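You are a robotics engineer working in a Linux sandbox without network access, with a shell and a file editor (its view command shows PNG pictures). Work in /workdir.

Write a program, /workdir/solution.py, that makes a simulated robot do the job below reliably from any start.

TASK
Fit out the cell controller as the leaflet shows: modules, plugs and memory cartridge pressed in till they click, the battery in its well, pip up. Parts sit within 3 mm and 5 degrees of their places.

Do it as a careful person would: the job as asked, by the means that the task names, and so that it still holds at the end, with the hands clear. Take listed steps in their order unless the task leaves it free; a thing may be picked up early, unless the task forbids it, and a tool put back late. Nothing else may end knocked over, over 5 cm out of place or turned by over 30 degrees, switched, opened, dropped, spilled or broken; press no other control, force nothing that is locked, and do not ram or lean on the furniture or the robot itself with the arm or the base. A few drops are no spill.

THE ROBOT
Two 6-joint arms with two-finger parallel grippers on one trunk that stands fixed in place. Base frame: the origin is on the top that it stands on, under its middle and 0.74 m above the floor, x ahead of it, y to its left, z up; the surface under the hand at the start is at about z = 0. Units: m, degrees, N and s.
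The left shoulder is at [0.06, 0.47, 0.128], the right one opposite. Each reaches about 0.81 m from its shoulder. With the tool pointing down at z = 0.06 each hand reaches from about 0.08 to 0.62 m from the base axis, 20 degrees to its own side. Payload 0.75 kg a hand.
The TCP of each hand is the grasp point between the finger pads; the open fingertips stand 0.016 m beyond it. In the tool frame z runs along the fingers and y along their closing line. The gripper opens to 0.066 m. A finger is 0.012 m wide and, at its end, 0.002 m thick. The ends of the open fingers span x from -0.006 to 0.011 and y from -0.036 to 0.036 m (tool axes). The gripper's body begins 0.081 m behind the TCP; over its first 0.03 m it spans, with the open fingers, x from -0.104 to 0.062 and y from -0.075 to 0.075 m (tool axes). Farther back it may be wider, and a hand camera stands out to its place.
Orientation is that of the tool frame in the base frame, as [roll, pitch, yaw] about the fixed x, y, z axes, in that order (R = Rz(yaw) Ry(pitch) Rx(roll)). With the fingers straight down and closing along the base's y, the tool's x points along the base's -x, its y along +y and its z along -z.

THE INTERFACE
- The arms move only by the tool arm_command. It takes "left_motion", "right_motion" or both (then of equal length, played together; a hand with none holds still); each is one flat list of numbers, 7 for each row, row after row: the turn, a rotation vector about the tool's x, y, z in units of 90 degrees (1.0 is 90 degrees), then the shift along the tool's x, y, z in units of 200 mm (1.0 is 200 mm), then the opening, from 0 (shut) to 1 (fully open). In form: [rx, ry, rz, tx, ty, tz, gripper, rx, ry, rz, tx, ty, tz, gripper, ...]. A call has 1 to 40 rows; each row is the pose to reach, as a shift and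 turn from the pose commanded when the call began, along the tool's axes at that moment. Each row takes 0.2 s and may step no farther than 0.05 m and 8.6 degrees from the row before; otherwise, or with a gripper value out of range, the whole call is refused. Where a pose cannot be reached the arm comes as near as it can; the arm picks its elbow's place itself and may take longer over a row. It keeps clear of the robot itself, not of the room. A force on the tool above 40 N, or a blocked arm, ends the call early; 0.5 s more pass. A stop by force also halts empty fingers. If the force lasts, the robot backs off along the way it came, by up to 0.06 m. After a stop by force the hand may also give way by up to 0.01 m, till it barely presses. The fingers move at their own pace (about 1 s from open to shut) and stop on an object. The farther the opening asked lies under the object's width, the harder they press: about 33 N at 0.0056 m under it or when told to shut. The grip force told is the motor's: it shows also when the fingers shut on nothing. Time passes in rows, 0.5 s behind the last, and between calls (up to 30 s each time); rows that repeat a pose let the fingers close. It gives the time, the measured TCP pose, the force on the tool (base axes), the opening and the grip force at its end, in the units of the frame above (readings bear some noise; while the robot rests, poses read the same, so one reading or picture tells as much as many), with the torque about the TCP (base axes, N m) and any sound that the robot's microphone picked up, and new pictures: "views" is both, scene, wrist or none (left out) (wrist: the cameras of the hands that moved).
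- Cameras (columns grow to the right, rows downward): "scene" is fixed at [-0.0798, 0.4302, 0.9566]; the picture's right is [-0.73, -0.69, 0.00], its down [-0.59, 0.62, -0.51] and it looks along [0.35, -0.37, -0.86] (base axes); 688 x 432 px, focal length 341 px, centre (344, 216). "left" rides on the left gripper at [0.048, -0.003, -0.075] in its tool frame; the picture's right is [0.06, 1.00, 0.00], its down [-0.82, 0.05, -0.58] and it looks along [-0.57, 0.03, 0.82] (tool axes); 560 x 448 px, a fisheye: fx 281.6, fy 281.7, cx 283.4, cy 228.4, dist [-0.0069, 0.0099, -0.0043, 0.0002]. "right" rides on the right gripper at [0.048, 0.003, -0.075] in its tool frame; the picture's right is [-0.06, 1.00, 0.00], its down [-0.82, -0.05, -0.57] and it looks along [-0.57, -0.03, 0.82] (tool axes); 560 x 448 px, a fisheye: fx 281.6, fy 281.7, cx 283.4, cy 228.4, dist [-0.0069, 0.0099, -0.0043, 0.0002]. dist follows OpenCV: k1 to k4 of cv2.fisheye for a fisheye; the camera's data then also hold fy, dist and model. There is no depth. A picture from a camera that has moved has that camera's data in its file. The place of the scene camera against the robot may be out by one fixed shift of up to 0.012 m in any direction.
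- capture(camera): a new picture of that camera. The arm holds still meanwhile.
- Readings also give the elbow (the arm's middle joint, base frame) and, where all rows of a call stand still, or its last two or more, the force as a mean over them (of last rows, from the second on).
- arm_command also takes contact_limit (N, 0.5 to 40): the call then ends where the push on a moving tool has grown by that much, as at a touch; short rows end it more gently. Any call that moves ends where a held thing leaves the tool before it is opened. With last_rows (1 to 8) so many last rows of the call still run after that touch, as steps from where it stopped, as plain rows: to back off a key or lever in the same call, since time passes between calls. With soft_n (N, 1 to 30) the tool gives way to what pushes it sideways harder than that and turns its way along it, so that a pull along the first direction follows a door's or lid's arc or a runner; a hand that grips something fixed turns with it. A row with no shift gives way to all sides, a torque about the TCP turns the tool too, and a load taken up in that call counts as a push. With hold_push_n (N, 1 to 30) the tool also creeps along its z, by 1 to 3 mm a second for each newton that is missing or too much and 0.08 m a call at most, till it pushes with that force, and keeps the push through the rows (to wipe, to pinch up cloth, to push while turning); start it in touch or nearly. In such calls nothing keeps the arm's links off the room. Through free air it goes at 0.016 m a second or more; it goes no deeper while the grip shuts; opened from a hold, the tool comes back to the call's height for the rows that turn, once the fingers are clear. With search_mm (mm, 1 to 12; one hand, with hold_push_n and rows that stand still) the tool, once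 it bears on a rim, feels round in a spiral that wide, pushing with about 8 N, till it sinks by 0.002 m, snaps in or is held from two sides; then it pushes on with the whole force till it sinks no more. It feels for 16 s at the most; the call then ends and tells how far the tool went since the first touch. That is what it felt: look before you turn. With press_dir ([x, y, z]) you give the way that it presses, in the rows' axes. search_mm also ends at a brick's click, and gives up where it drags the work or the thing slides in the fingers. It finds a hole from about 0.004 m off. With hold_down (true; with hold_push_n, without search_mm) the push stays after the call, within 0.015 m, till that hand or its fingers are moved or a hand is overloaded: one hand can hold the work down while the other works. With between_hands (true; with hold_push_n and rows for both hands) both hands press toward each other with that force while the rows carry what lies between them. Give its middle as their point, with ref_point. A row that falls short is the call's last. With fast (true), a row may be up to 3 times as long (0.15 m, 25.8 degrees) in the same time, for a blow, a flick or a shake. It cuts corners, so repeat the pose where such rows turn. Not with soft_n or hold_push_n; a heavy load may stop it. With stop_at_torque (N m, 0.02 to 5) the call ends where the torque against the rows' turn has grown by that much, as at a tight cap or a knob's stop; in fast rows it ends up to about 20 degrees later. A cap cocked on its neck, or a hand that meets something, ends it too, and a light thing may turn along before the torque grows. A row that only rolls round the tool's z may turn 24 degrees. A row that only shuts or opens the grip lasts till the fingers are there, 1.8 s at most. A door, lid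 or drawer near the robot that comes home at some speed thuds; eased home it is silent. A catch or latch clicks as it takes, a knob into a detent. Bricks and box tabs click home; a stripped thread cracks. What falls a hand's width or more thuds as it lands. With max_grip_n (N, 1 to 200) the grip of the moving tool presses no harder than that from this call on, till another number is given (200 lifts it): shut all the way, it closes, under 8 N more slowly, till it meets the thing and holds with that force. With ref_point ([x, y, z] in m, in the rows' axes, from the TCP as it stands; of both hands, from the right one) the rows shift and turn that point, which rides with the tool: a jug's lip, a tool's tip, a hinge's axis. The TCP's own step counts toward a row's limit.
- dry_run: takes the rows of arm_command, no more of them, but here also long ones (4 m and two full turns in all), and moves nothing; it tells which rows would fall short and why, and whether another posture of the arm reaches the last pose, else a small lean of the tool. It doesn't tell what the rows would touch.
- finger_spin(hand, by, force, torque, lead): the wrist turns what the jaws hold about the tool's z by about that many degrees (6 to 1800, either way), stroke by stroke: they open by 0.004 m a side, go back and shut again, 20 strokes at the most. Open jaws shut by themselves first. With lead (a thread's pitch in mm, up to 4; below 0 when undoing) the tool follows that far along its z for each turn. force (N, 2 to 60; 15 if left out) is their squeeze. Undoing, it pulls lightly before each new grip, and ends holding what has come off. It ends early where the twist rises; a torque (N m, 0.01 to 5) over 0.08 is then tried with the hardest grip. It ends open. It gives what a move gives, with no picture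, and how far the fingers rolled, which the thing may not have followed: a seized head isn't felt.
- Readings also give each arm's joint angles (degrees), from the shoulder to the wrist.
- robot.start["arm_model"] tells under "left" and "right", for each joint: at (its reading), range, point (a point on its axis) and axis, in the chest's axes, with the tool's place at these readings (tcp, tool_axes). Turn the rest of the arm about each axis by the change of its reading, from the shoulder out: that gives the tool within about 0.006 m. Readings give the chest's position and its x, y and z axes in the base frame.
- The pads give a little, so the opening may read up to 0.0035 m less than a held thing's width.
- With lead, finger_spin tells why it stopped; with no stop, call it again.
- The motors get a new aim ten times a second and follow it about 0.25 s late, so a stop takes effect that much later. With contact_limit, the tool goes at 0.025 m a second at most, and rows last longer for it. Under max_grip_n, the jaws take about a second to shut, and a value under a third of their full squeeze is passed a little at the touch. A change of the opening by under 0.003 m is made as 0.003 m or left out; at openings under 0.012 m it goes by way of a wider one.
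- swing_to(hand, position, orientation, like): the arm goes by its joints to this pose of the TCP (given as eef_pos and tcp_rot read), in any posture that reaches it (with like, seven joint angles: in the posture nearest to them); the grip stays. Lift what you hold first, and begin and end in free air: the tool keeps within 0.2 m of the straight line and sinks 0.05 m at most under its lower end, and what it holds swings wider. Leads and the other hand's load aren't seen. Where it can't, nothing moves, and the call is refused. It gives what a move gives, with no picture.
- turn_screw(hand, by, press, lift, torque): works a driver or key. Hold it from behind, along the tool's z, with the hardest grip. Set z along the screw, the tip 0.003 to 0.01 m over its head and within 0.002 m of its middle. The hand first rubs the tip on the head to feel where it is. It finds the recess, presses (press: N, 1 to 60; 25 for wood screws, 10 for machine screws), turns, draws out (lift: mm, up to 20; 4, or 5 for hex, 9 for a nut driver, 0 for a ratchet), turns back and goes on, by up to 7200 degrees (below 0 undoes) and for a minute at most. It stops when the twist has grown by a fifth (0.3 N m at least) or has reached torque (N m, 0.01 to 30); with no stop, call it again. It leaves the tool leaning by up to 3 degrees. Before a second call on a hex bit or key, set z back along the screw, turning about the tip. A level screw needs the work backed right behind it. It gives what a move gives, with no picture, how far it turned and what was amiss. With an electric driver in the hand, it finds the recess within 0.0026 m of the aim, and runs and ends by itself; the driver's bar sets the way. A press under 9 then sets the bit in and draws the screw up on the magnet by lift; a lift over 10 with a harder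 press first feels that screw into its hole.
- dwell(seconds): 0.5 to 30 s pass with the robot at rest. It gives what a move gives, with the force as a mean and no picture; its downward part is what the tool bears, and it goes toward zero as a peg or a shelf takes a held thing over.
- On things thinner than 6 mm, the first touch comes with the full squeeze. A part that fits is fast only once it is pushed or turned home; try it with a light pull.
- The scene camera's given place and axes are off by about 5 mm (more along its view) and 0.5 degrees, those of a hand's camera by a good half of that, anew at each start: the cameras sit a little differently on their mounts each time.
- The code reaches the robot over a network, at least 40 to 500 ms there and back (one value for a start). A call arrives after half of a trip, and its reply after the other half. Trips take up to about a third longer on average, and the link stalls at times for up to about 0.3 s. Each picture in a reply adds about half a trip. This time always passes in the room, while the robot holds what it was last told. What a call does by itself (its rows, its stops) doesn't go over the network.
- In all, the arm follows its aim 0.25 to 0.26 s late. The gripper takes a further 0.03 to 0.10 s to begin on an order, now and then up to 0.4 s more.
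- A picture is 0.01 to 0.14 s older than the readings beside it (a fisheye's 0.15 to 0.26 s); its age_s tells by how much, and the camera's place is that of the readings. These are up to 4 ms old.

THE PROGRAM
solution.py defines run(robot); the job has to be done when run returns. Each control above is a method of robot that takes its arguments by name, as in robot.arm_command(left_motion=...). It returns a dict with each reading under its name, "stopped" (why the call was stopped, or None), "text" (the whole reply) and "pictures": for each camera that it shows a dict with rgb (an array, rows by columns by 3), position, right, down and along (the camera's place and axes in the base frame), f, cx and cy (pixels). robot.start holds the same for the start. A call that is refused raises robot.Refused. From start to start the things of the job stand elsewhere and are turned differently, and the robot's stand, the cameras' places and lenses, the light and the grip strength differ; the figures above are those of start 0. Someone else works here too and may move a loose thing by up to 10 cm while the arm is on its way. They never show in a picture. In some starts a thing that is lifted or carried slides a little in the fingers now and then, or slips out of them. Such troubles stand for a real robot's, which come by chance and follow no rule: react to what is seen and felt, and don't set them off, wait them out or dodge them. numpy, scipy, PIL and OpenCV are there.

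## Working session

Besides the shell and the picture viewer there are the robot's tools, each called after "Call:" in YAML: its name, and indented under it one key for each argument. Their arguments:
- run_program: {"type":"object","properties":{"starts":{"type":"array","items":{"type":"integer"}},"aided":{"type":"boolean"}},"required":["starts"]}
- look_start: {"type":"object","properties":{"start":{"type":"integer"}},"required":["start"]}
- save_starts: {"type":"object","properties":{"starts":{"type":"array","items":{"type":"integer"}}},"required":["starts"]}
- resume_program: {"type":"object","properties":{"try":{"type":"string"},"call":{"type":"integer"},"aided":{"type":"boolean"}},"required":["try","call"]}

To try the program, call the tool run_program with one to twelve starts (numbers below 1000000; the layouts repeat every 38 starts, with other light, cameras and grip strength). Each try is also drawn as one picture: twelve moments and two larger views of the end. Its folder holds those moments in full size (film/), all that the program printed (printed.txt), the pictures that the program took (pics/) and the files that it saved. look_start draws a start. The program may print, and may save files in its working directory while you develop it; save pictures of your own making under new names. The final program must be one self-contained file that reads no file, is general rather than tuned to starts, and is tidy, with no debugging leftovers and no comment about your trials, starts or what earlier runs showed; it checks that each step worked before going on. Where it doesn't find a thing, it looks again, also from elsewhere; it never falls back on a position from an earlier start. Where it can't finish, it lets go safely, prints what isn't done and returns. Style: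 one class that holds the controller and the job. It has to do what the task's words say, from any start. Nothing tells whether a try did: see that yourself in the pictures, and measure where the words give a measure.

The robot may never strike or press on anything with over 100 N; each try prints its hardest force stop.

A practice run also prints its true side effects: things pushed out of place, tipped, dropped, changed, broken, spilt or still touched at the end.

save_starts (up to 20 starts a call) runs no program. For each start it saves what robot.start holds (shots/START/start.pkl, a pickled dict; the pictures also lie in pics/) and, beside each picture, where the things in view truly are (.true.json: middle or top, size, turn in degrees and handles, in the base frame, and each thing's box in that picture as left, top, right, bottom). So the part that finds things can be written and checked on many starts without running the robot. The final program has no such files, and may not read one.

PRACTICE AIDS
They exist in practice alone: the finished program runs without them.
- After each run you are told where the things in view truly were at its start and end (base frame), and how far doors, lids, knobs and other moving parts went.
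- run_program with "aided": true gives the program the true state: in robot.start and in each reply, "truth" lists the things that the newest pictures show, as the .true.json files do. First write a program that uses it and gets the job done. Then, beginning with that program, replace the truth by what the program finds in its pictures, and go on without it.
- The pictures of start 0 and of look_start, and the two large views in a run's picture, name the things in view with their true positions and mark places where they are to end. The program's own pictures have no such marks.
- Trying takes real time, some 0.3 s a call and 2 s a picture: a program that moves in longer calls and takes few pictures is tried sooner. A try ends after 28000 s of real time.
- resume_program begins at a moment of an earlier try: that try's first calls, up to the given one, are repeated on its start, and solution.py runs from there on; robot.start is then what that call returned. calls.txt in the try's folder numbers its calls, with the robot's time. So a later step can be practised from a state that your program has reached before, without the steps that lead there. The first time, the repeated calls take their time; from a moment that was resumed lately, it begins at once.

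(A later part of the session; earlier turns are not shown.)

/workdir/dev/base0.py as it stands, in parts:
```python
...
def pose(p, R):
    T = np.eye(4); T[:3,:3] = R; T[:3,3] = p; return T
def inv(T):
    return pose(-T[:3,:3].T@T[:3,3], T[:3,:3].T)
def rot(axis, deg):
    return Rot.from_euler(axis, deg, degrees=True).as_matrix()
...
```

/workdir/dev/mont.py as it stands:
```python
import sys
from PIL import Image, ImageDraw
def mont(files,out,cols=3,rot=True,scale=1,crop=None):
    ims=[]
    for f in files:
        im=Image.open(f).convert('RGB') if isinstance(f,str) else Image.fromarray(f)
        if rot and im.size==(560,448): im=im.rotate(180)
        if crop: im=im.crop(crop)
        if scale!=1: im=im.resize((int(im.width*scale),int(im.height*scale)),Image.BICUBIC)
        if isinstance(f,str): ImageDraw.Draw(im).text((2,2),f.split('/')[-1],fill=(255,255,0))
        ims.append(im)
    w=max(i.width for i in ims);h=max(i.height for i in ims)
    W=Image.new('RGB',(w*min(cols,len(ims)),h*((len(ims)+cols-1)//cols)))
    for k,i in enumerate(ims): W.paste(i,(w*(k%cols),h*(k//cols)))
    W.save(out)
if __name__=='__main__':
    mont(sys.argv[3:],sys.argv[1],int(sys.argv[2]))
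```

Call:
run_program:
  starts: [0]
  aided: true

```text
start 0: the program ran to its end; ended at 195 s after 53 calls; force stops 0; side effects: none; picture: runs/005_start0/film.png
truly, at the start (base frame, m): backup battery middle [0.47, 0.346, 0.013], turned 126.0 degrees; power module middle [0.181, 0.007, 0.022], turned -87.0 degrees; processor module middle [0.365, 0.306, 0.022], turned -152.0 degrees; input module middle [0.076, 0.302, 0.013], turned -165.0 degrees; output module middle [0.178, -0.238, 0.013], turned -92.0 degrees; analogue module middle [0.196, -0.329, 0.013], turned 157.0 degrees; safety module middle [0.431, -0.408, 0.013], turned -116.0 degrees; blue terminal plug middle [0.389, -0.287, 0.007], turned 132.0 degrees; red terminal plug middle [0.312, -0.299, 0.007], turned 101.0 degrees; green terminal plug middle [0.329, -0.358, 0.007], turned 161.0 degrees; yellow terminal plug middle [0.54, -0.245, 0.007], turned 106.0 degrees; orange supply plug middle [0.242, 0.211, 0.007], turned 87.0 degrees; memory cartridge middle [0.304, 0.217, 0.006], turned 34.0 degrees; leaflet middle [0.556, 0.091, 0.133], turned -86.0 degrees
truly, at the end (base frame, m): backup battery middle [0.47, 0.346, 0.013], turned 126.0 degrees; power module middle [0.181, 0.007, 0.022], turned -87.0 degrees; processor module middle [0.365, 0.306, 0.022], turned -152.0 degrees; input module middle [0.076, 0.302, 0.013], turned -165.0 degrees; output module middle [0.178, -0.238, 0.013], turned -92.0 degrees; analogue module middle [0.196, -0.329, 0.013], turned 157.0 degrees; safety module middle [0.431, -0.408, 0.013], turned -116.0 degrees; blue terminal plug middle [0.389, -0.287, 0.007], turned 132.0 degrees; red terminal plug middle [0.312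, -0.299, 0.007], turned 101.0 degrees; green terminal plug middle [0.329, -0.358, 0.007], turned 161.0 degrees; yellow terminal plug middle [0.54, -0.245, 0.007], turned 106.0 degrees; orange supply plug middle [0.242, 0.211, 0.007], turned 87.0 degrees; memory cartridge middle [0.304, 0.217, 0.006], turned 34.0 degrees; leaflet middle [0.556, 0.091, 0.133], turned -86.0 degrees
, 28.6, 0.0, 69.2, -0.4, 82.2, 0.4] None t 136.2 real 1.3
move right [0.181 0.007 0.12 ] err [ 0.5 -0.5 -3.8] [-0.2 -0.5 -0.2] F [-1.2, -2.1, -0.8] q [75.9, 28.7, 0.0, 70.2, -0.4, 81.4, 142.7] None t 141.7 real 2.2
move right [0.1693 0.0346 0.075 ] err [ 2.0219 -3.1151 -0.4   ] [-0.2 -0.5 -0.1] F [-2.3, -11.3, 0.5] q [77.7, 35.3, 0.0, 67.1, -0.4, 78.0, 144.6] None t 143.0 real 1.3
   ^ power module 41
move right [ 0.1534 -0.0047  0.075 ] err [ 2.9151 -0.1781 -8.5   ] [1.  0.1 0.2] F [2.7, 12.6, -0.6] q [78.5, 28.3, 0.0, 80.8, -0.4, 71.9, 55.8] None t 147.3 real 2.3
   ^ power module 42
move right [ 0.1927 -0.0206  0.075 ] err [ 0.2781  1.2151 -7.6   ] [-0.2  1.   0.3] F [1.8, 8.6, -2.5] q [73.8, 27.2, 0.0, 82.3, -0.5, 71.4, -38.9] None t 151.5 real 2.6
   ^ power module 43
move right [0.2086 0.0187 0.075 ] err [-0.2151 -0.4219  2.1   ] [-0.3  0.3  0. ] F [-1.6, -4.4, 0.0] q [73.3, 34.2, 0.0, 68.5, -0.5, 77.3, -129.7] None t 155.8 real 2.5
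   ^ power module 44
move right [0.181 0.007 0.12 ] err [  1.6  -0.5 -12. ] [ 0.5  1.3 -0.1] F [2.2, 9.1, -2.2] q [75.8, 29.8, 0.0, 70.0, -0.5, 81.5, 0.0] None t 160.8 real 2.5
move right [ 0.3  -0.08  0.08] err [-0.7 -1.7 -6.3] [ 0.9  0.5 -0.1] F [5.3, 9.2, -0.1] q [58.4, 24.4, 0.0, 85.7, 0.0, 71.0, 58.2] None t 164.4 real 2.4
move right [ 0.3  -0.08  0.07] err [-0.4  0.2  0.2] [-0.   0.1  0.2] F [-1.7, -3.0, -1.7] q [58.5, 24.3, 0.0, 86.5, -0.1, 69.2, -31.4] None t 168.4 real 2.8
move right [ 0.3  -0.02  0.08] err [ 0.6 -1.4  2.1] [-0.2 -0.4  0.1] F [-4.8, -9.5, -0.2] q [61.9, 33.4, 0.0, 68.9, -0.3, 77.4, 62.0] None t 172.5 real 2.4
move right [ 0.3  -0.02  0.07] err [1.  0.3 3.8] [ 0.3 -0.1  0.4] F [-3.4, -6.2, 0.0] q [61.9, 34.2, 0.0, 69.0, -0.2, 76.5, -27.7] None t 176.5 real 2.3
move right [ 0.3  -0.3   0.22] err [ 1.8  0.3 -1.3] [-0.3  0.1 -0.4] F [6.1, 5.3, 2.0] q [35.0, -12.0, 0.0, 104.9, 0.3, 87.0, 34.6] None t 180.6 real 2.0
move left [0.3  0.12 0.08] err [-2.3  1.6  0.6] [-0.1  0.1  0.2] F [-4.3, 6.8, 0.3] q [55.7, 17.2, 0.0, 95.6, 0.1, 67.3, 55.4] None t 183.2 real 1.9
move left [0.3  0.12 0.07] err [ 0.2 -1.7  3.3] [-0.2 -0.4 -0.1] F [1.6, -3.1, 2.4] q [55.7, 18.2, 0.0, 95.7, 0.0, 65.8, -34.3] None t 187.2 real 2.7
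move left [0.3  0.06 0.08] err [0.2 2.3 0.3] [-0.1 -0.1  0.2] F [-3.9, 6.0, 0.8] q [59.5, 26.6, 0.0, 80.8, -0.1, 72.7, 59.4] None t 191.3 real 2.5
move left [0.3  0.06 0.07] err [ 0.9 -0.4  1.3] [-0.3 -0.1 -0.3] F [1.1, -2.6, 3.2] q [59.7, 27.3, 0.0, 81.3, -0.2, 71.1, -29.9] None t 195.3 real 2.6
```

```bash
cd /workdir; python3 - <<'E'
import sys,pickle; sys.path.insert(0,'dev')
from mont import mont
L=pickle.load(open('runs/005_start0/log.pkl','rb'))
P=[(i,p['rgb']) for i,l in enumerate(L[1:],1) for c,p in l[2].get('pictures',{}).items()]
print([i for i,_ in P])
ims=[p for _,p in P]
mont(ims[0:4]+ims[16:24],'tmp/m1.png',4,scale=1.75,crop=(140,170,420,448))
mont(ims[4:16],'tmp/m2.png',4,scale=3,crop=(200,220,360,380))
mont(ims[24:],'tmp/m3.png',3)
E
```

```text
[4, 5, 6, 7, 11, 12, 13, 14, 18, 19, 20, 21, 26, 27, 28, 29, 33, 34, 35, 36, 40, 41, 42, 43, 45, 46, 47, 48, 50, 51, 52, 53]
```

View /workdir/tmp/m1.png

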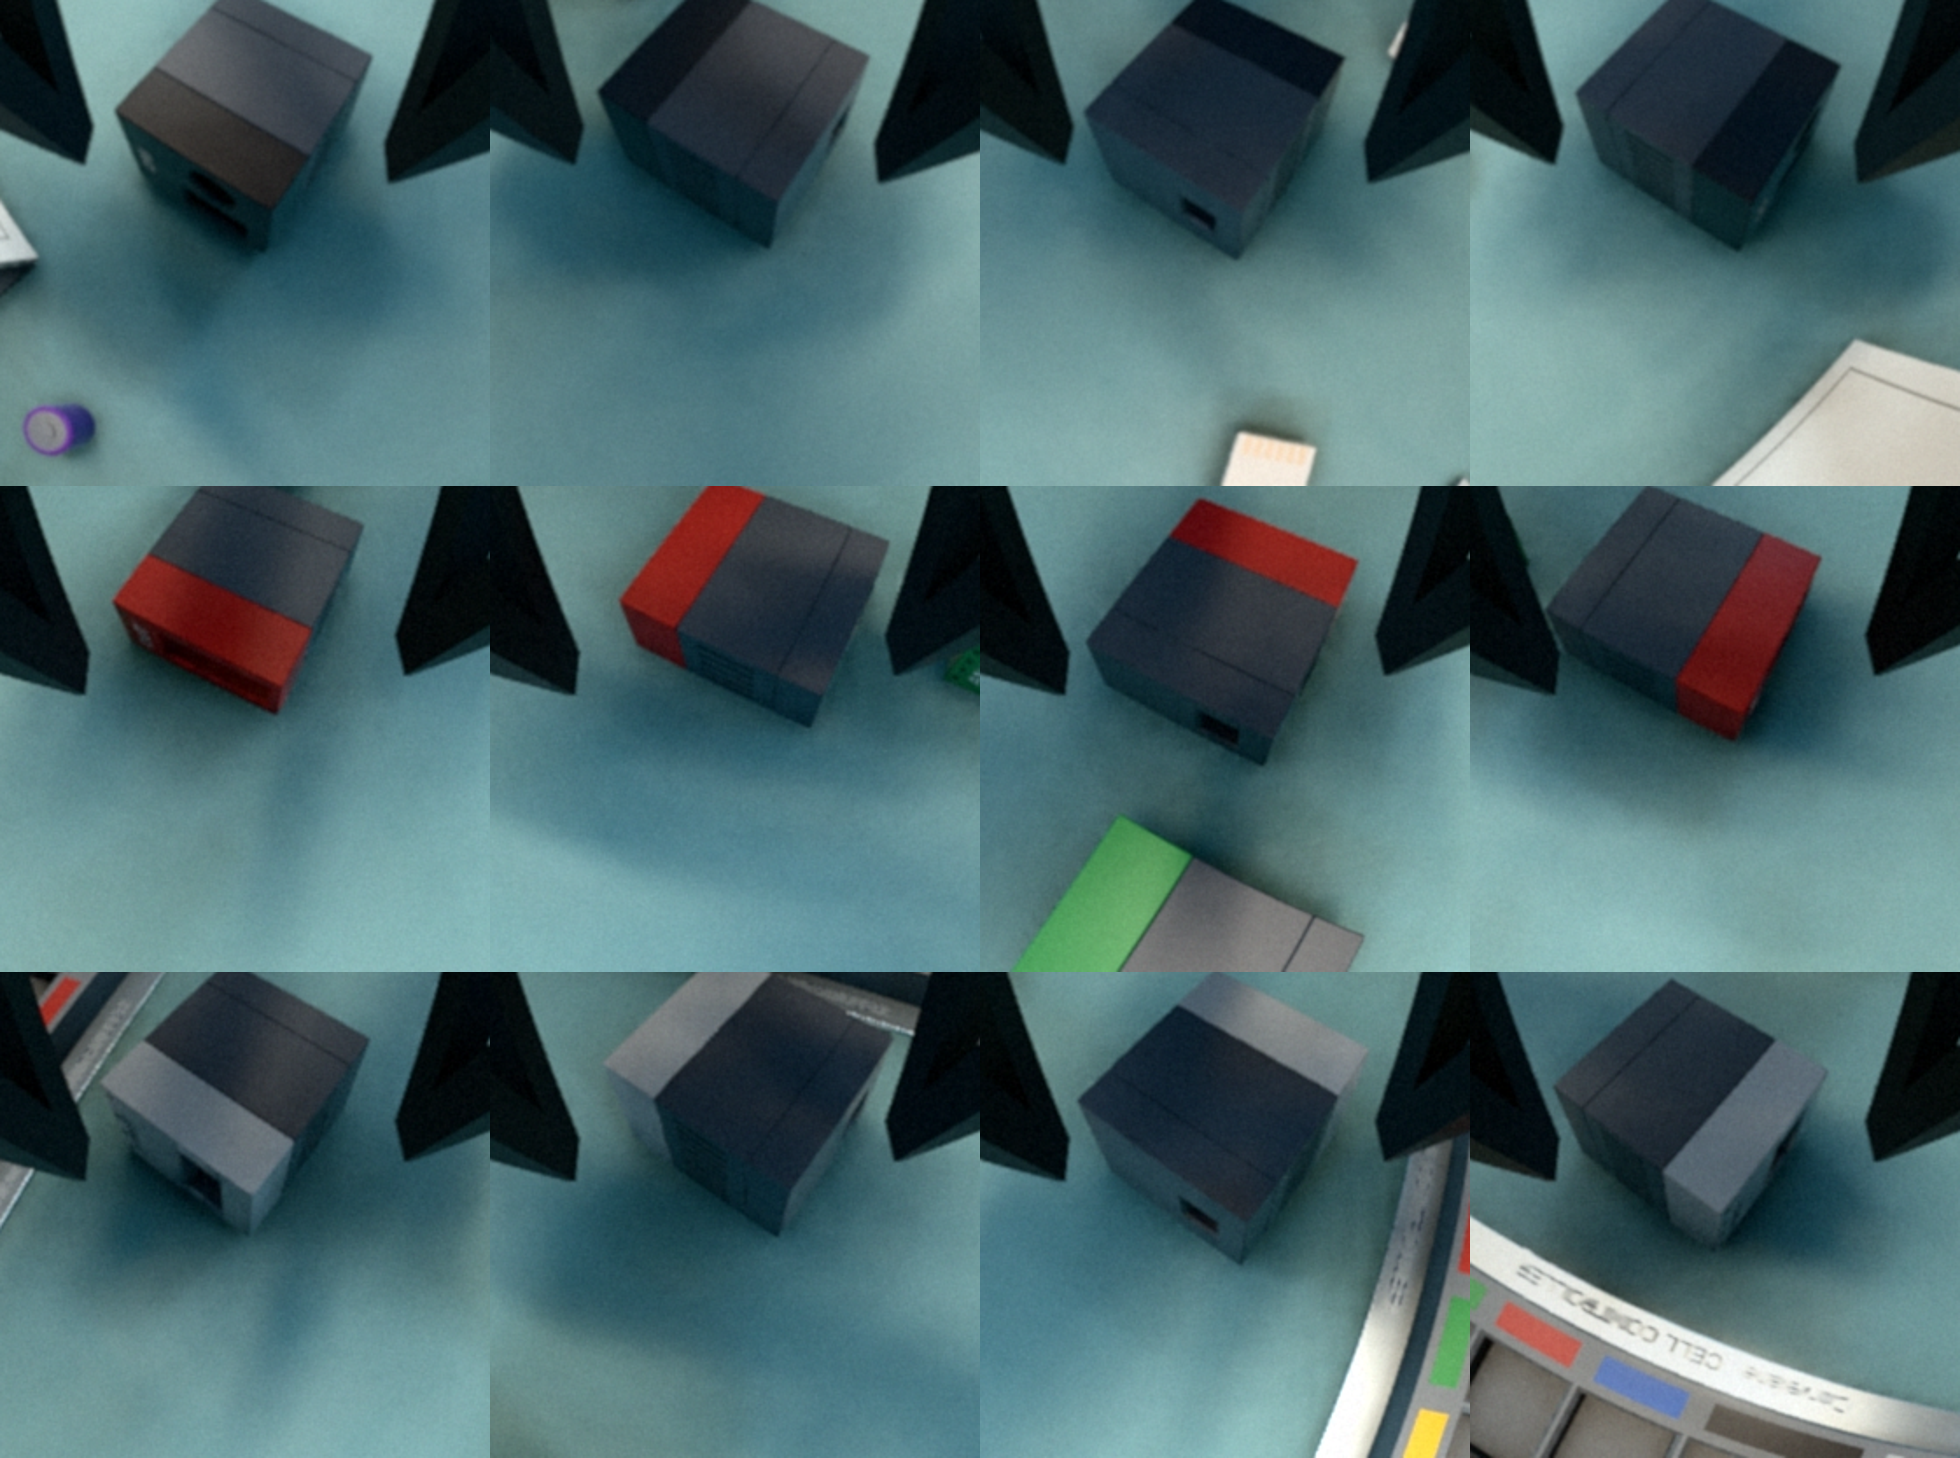

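View /workdir/tmp/m2.png

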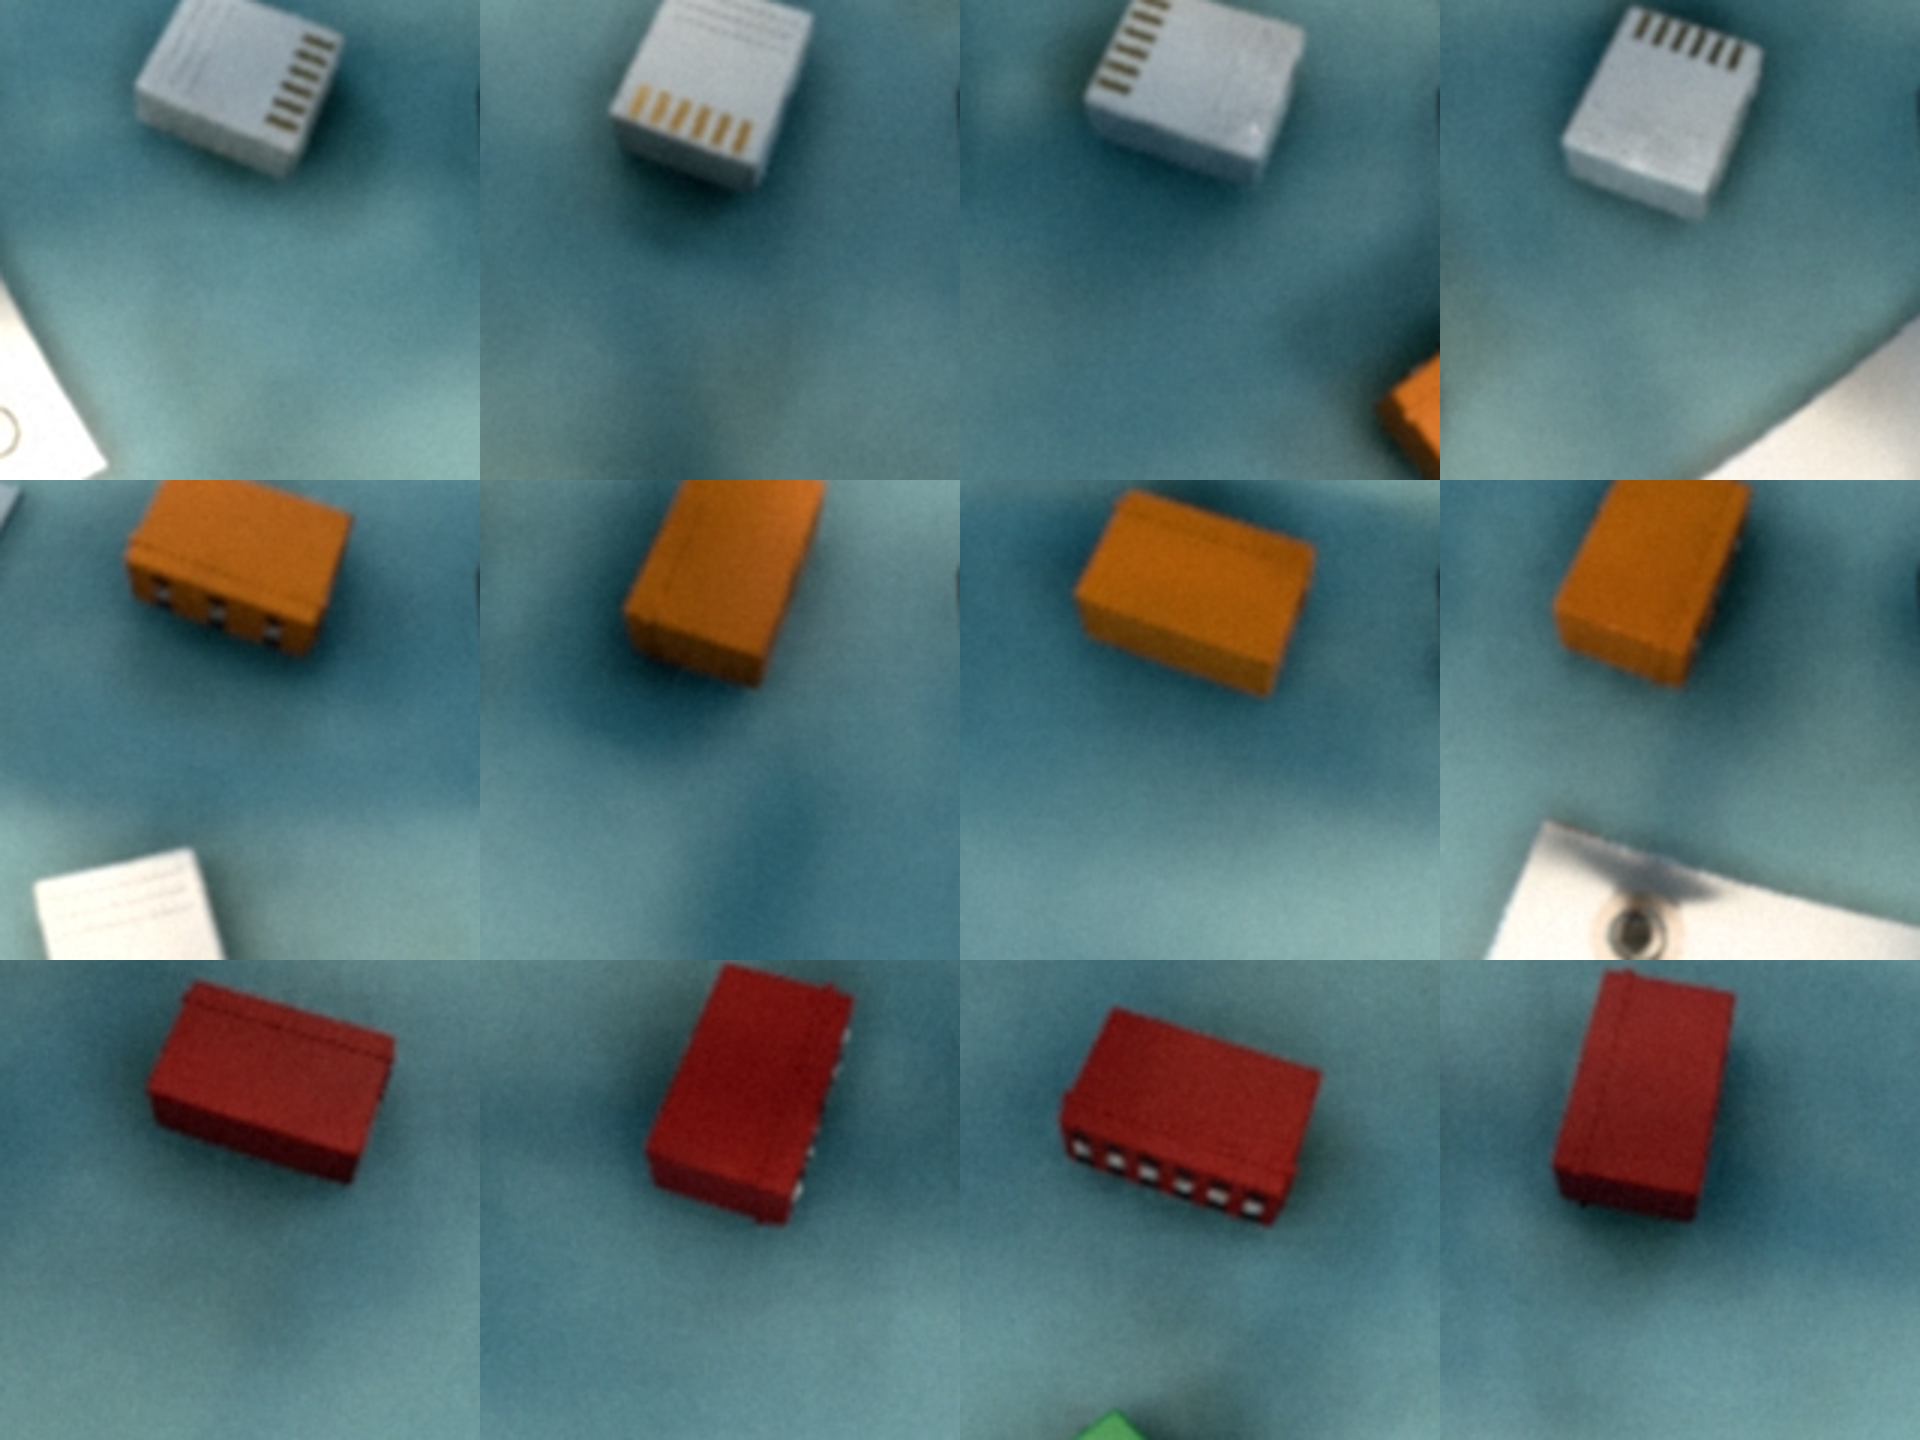

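View /workdir/tmp/m3.png

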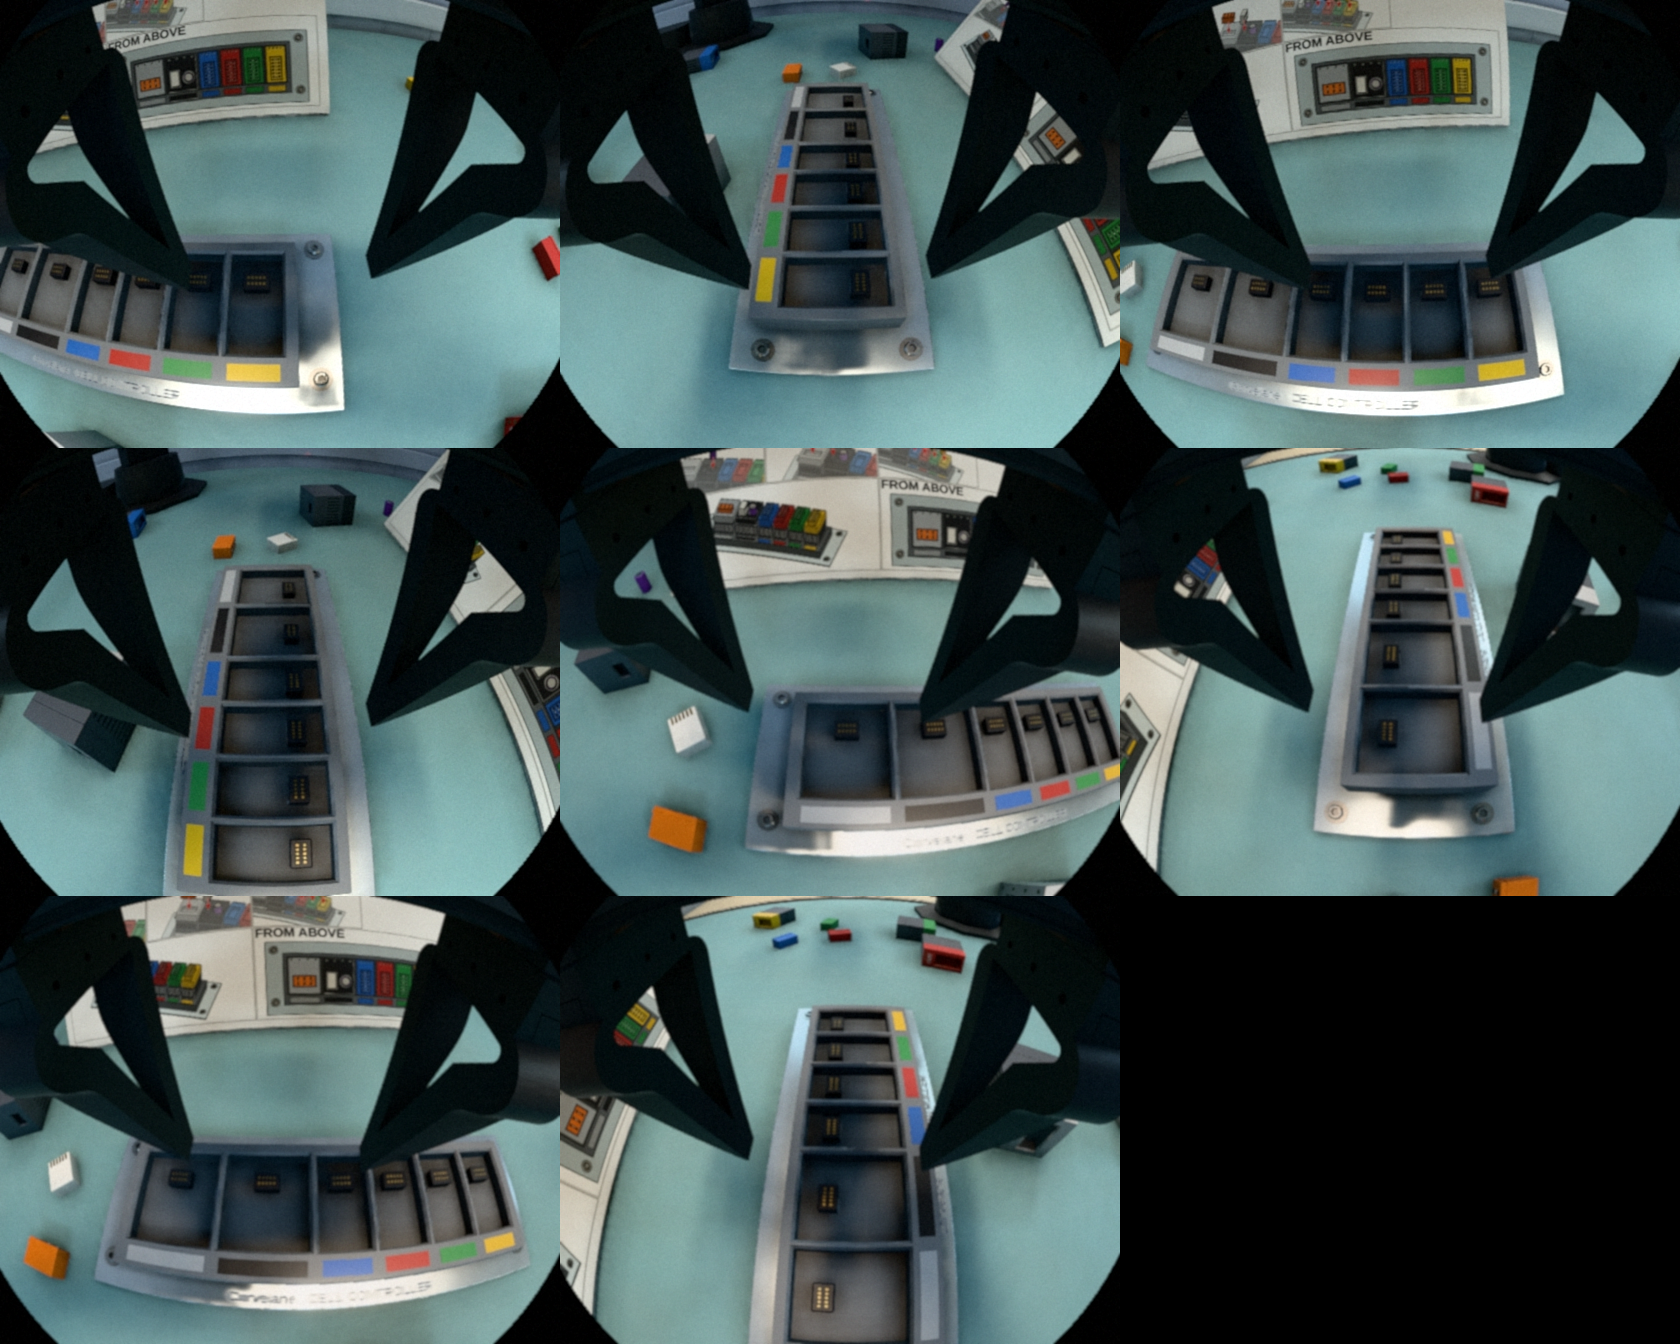

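```bash
cd /workdir; cat > dev/vis0.py <<'E'
import numpy as np, cv2, pickle, json
from scipy.spatial.transform import Rotation as Rot
from base0 import *
def camT(p): return pose(np.array(p['position']),np.array([p['right'],p['down'],p['along']]).T)
def orth(T):
    u,s,vt=np.linalg.svd(T[:3,:3]); return pose(T[:3,3],u@vt)
def proj(p,Pc):
    r=np.hypot(Pc[...,0],Pc[...,1])+1e-12; th=np.arctan2(r,Pc[...,2]); k=p['dist']; t2=th*th
    d=th*(1+t2*(k[0]+t2*(k[1]+t2*(k[2]+t2*k[3]))))
    return np.stack([p['cx']+p['f']*d*Pc[...,0]/r,p['cy']+p['fy']*d*Pc[...,1]/r],-1)
def rays(p,uv):
    x=(uv[...,0]-p['cx'])/p['f']; y=(uv[...,1]-p['cy'])/p['fy']; d=np.hypot(x,y)+1e-12; th=d.copy(); k=p['dist']
    for _ in range(5):
        t2=th*th; th=d/(1+t2*(k[0]+t2*(k[1]+t2*(k[2]+t2*k[3]))))
    return np.stack([np.sin(th)*x/d,np.sin(th)*y/d,np.cos(th)],-1)
def ap(T,P): return P@T[:3,:3].T+T[:3,3]
def loadpics(run):
    L=pickle.load(open(f'{run}/log.pkl','rb'))
    out=[]
    last=None
    for i,l in enumerate(L):
        if 'left_eef_pos' in l[2]: last=l[2]
        for c,p in l[2].get('pictures',{}).items():
            if c!='scene': out.append(dict(p,hand=c,i=i,reply=last))
    return out
def ortho(p,Tcw,xr,yr,z,res):
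    "Tcw: model->camera"
    X,Y=np.meshgrid(np.arange(xr[0],xr[1],res),np.arange(yr[1],yr[0],-res))
    uv=proj(p,ap(Tcw,np.stack([X,Y,X*0+z],-1))).astype(np.float32)
    return cv2.remap(p['rgb'],uv[...,0],uv[...,1],cv2.INTER_CUBIC)
def save(name,rgb): cv2.imwrite(name,rgb[...,::-1])
E
python3 - <<'E'
import sys; sys.path.insert(0,'dev')
from vis0 import *
P=loadpics('runs/005_start0')[-8:]
W=pose([0.31,0.04,0],rot('z',-90))
ims=[ortho(p,inv(orth(camT(p)))@W,(-.18,.18),(-.07,.07),0.015,0.0004) for p in P]
save('tmp/m.png',np.vstack([np.hstack(ims[i:i+2]) for i in range(0,8,2)]))
E
```

```text
(no output)
```

View /workdir/tmp/m.png

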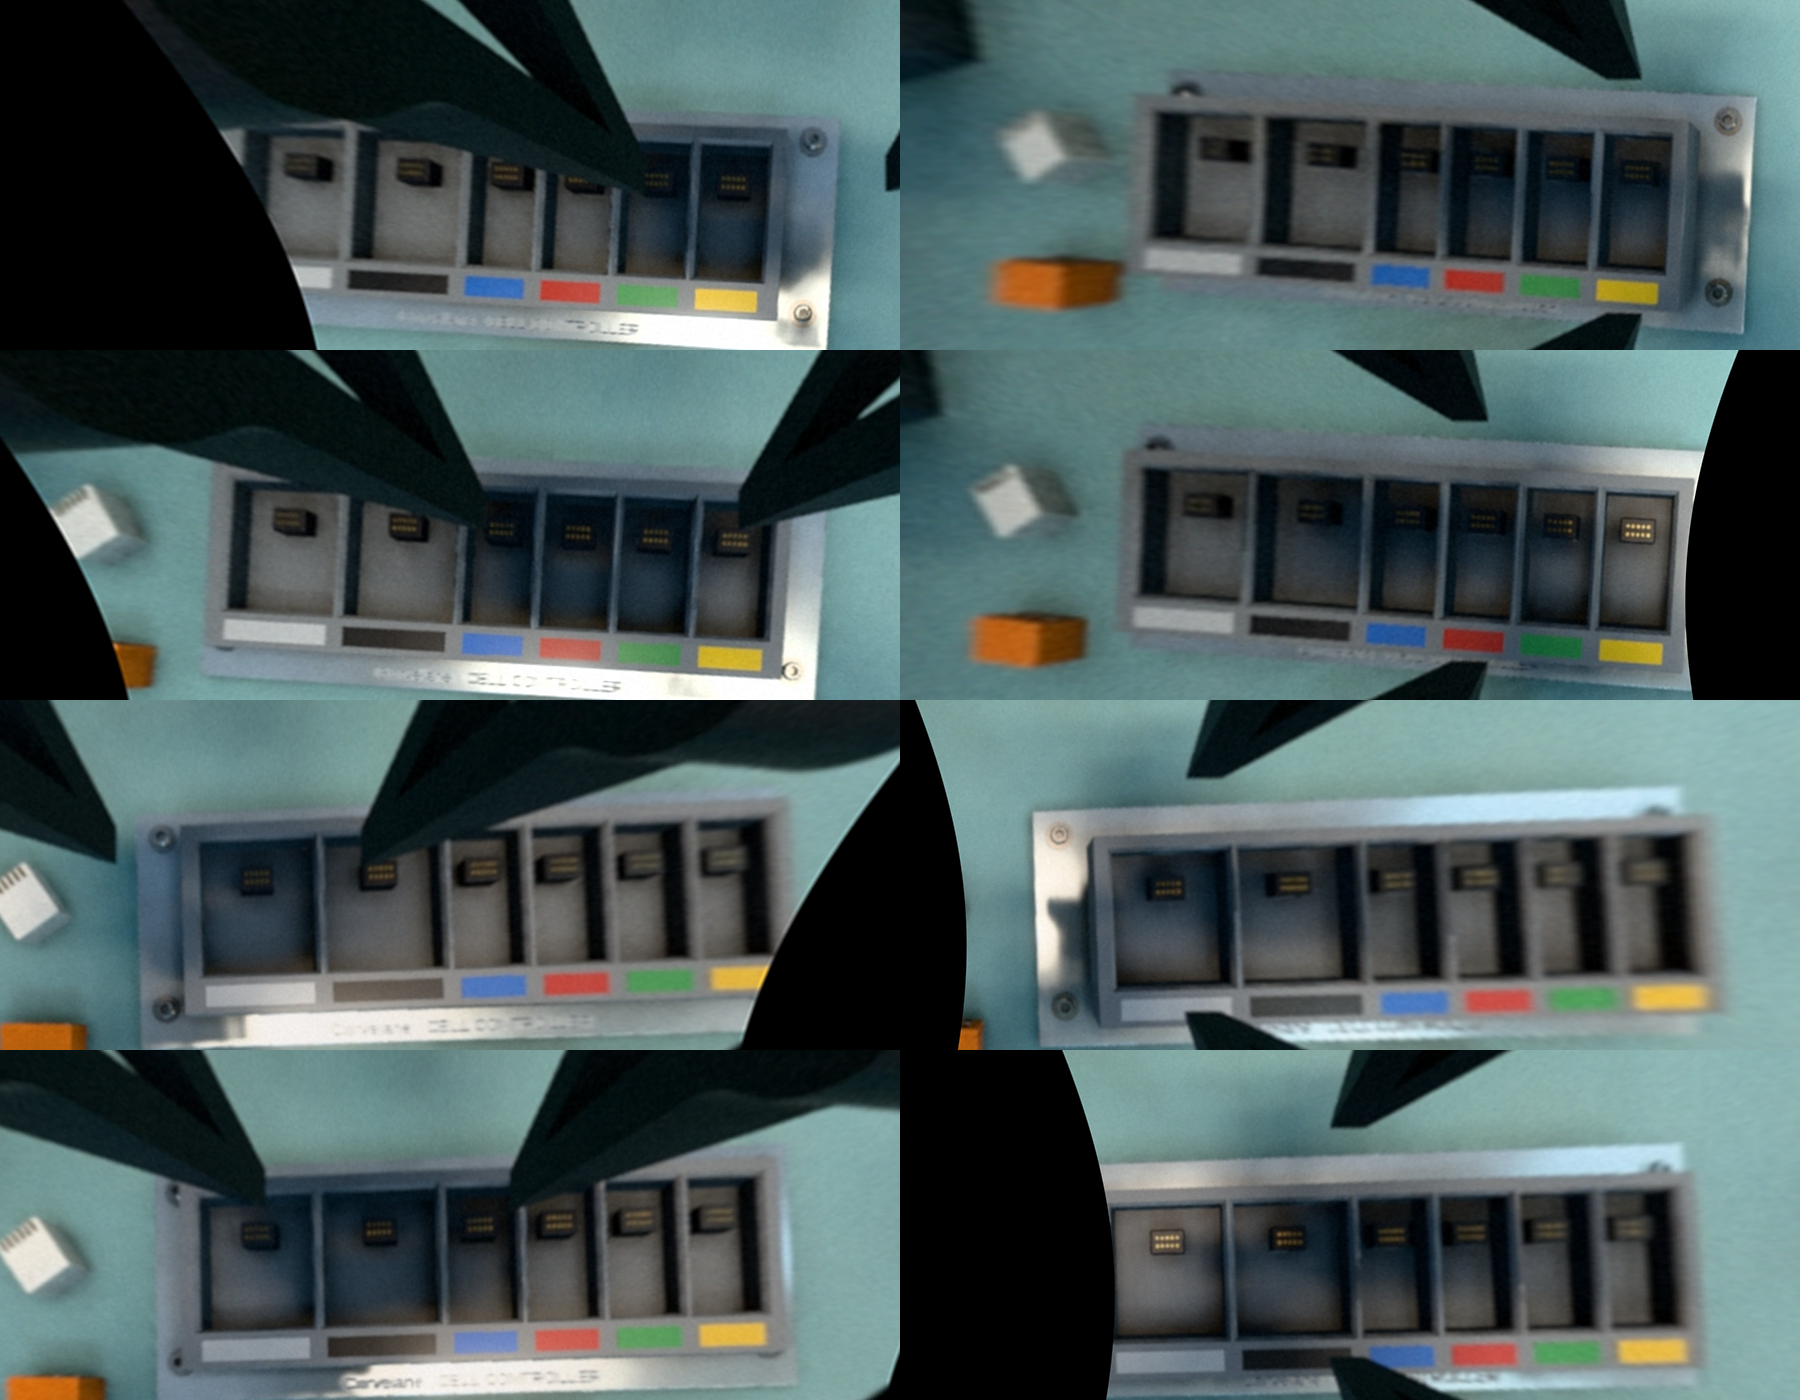

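```bash
cd /workdir; python3 - <<'E'
import sys; sys.path.insert(0,'dev')
from vis0 import *
from mont import mont
ims=[f'shots/{s}/pics/000_{"left" if s%2 else "right"}.png' for s in range(6,40)]
mont(ims[:30],'tmp/m.png',6,scale=0.6)
E
```

```text
(no output)
```

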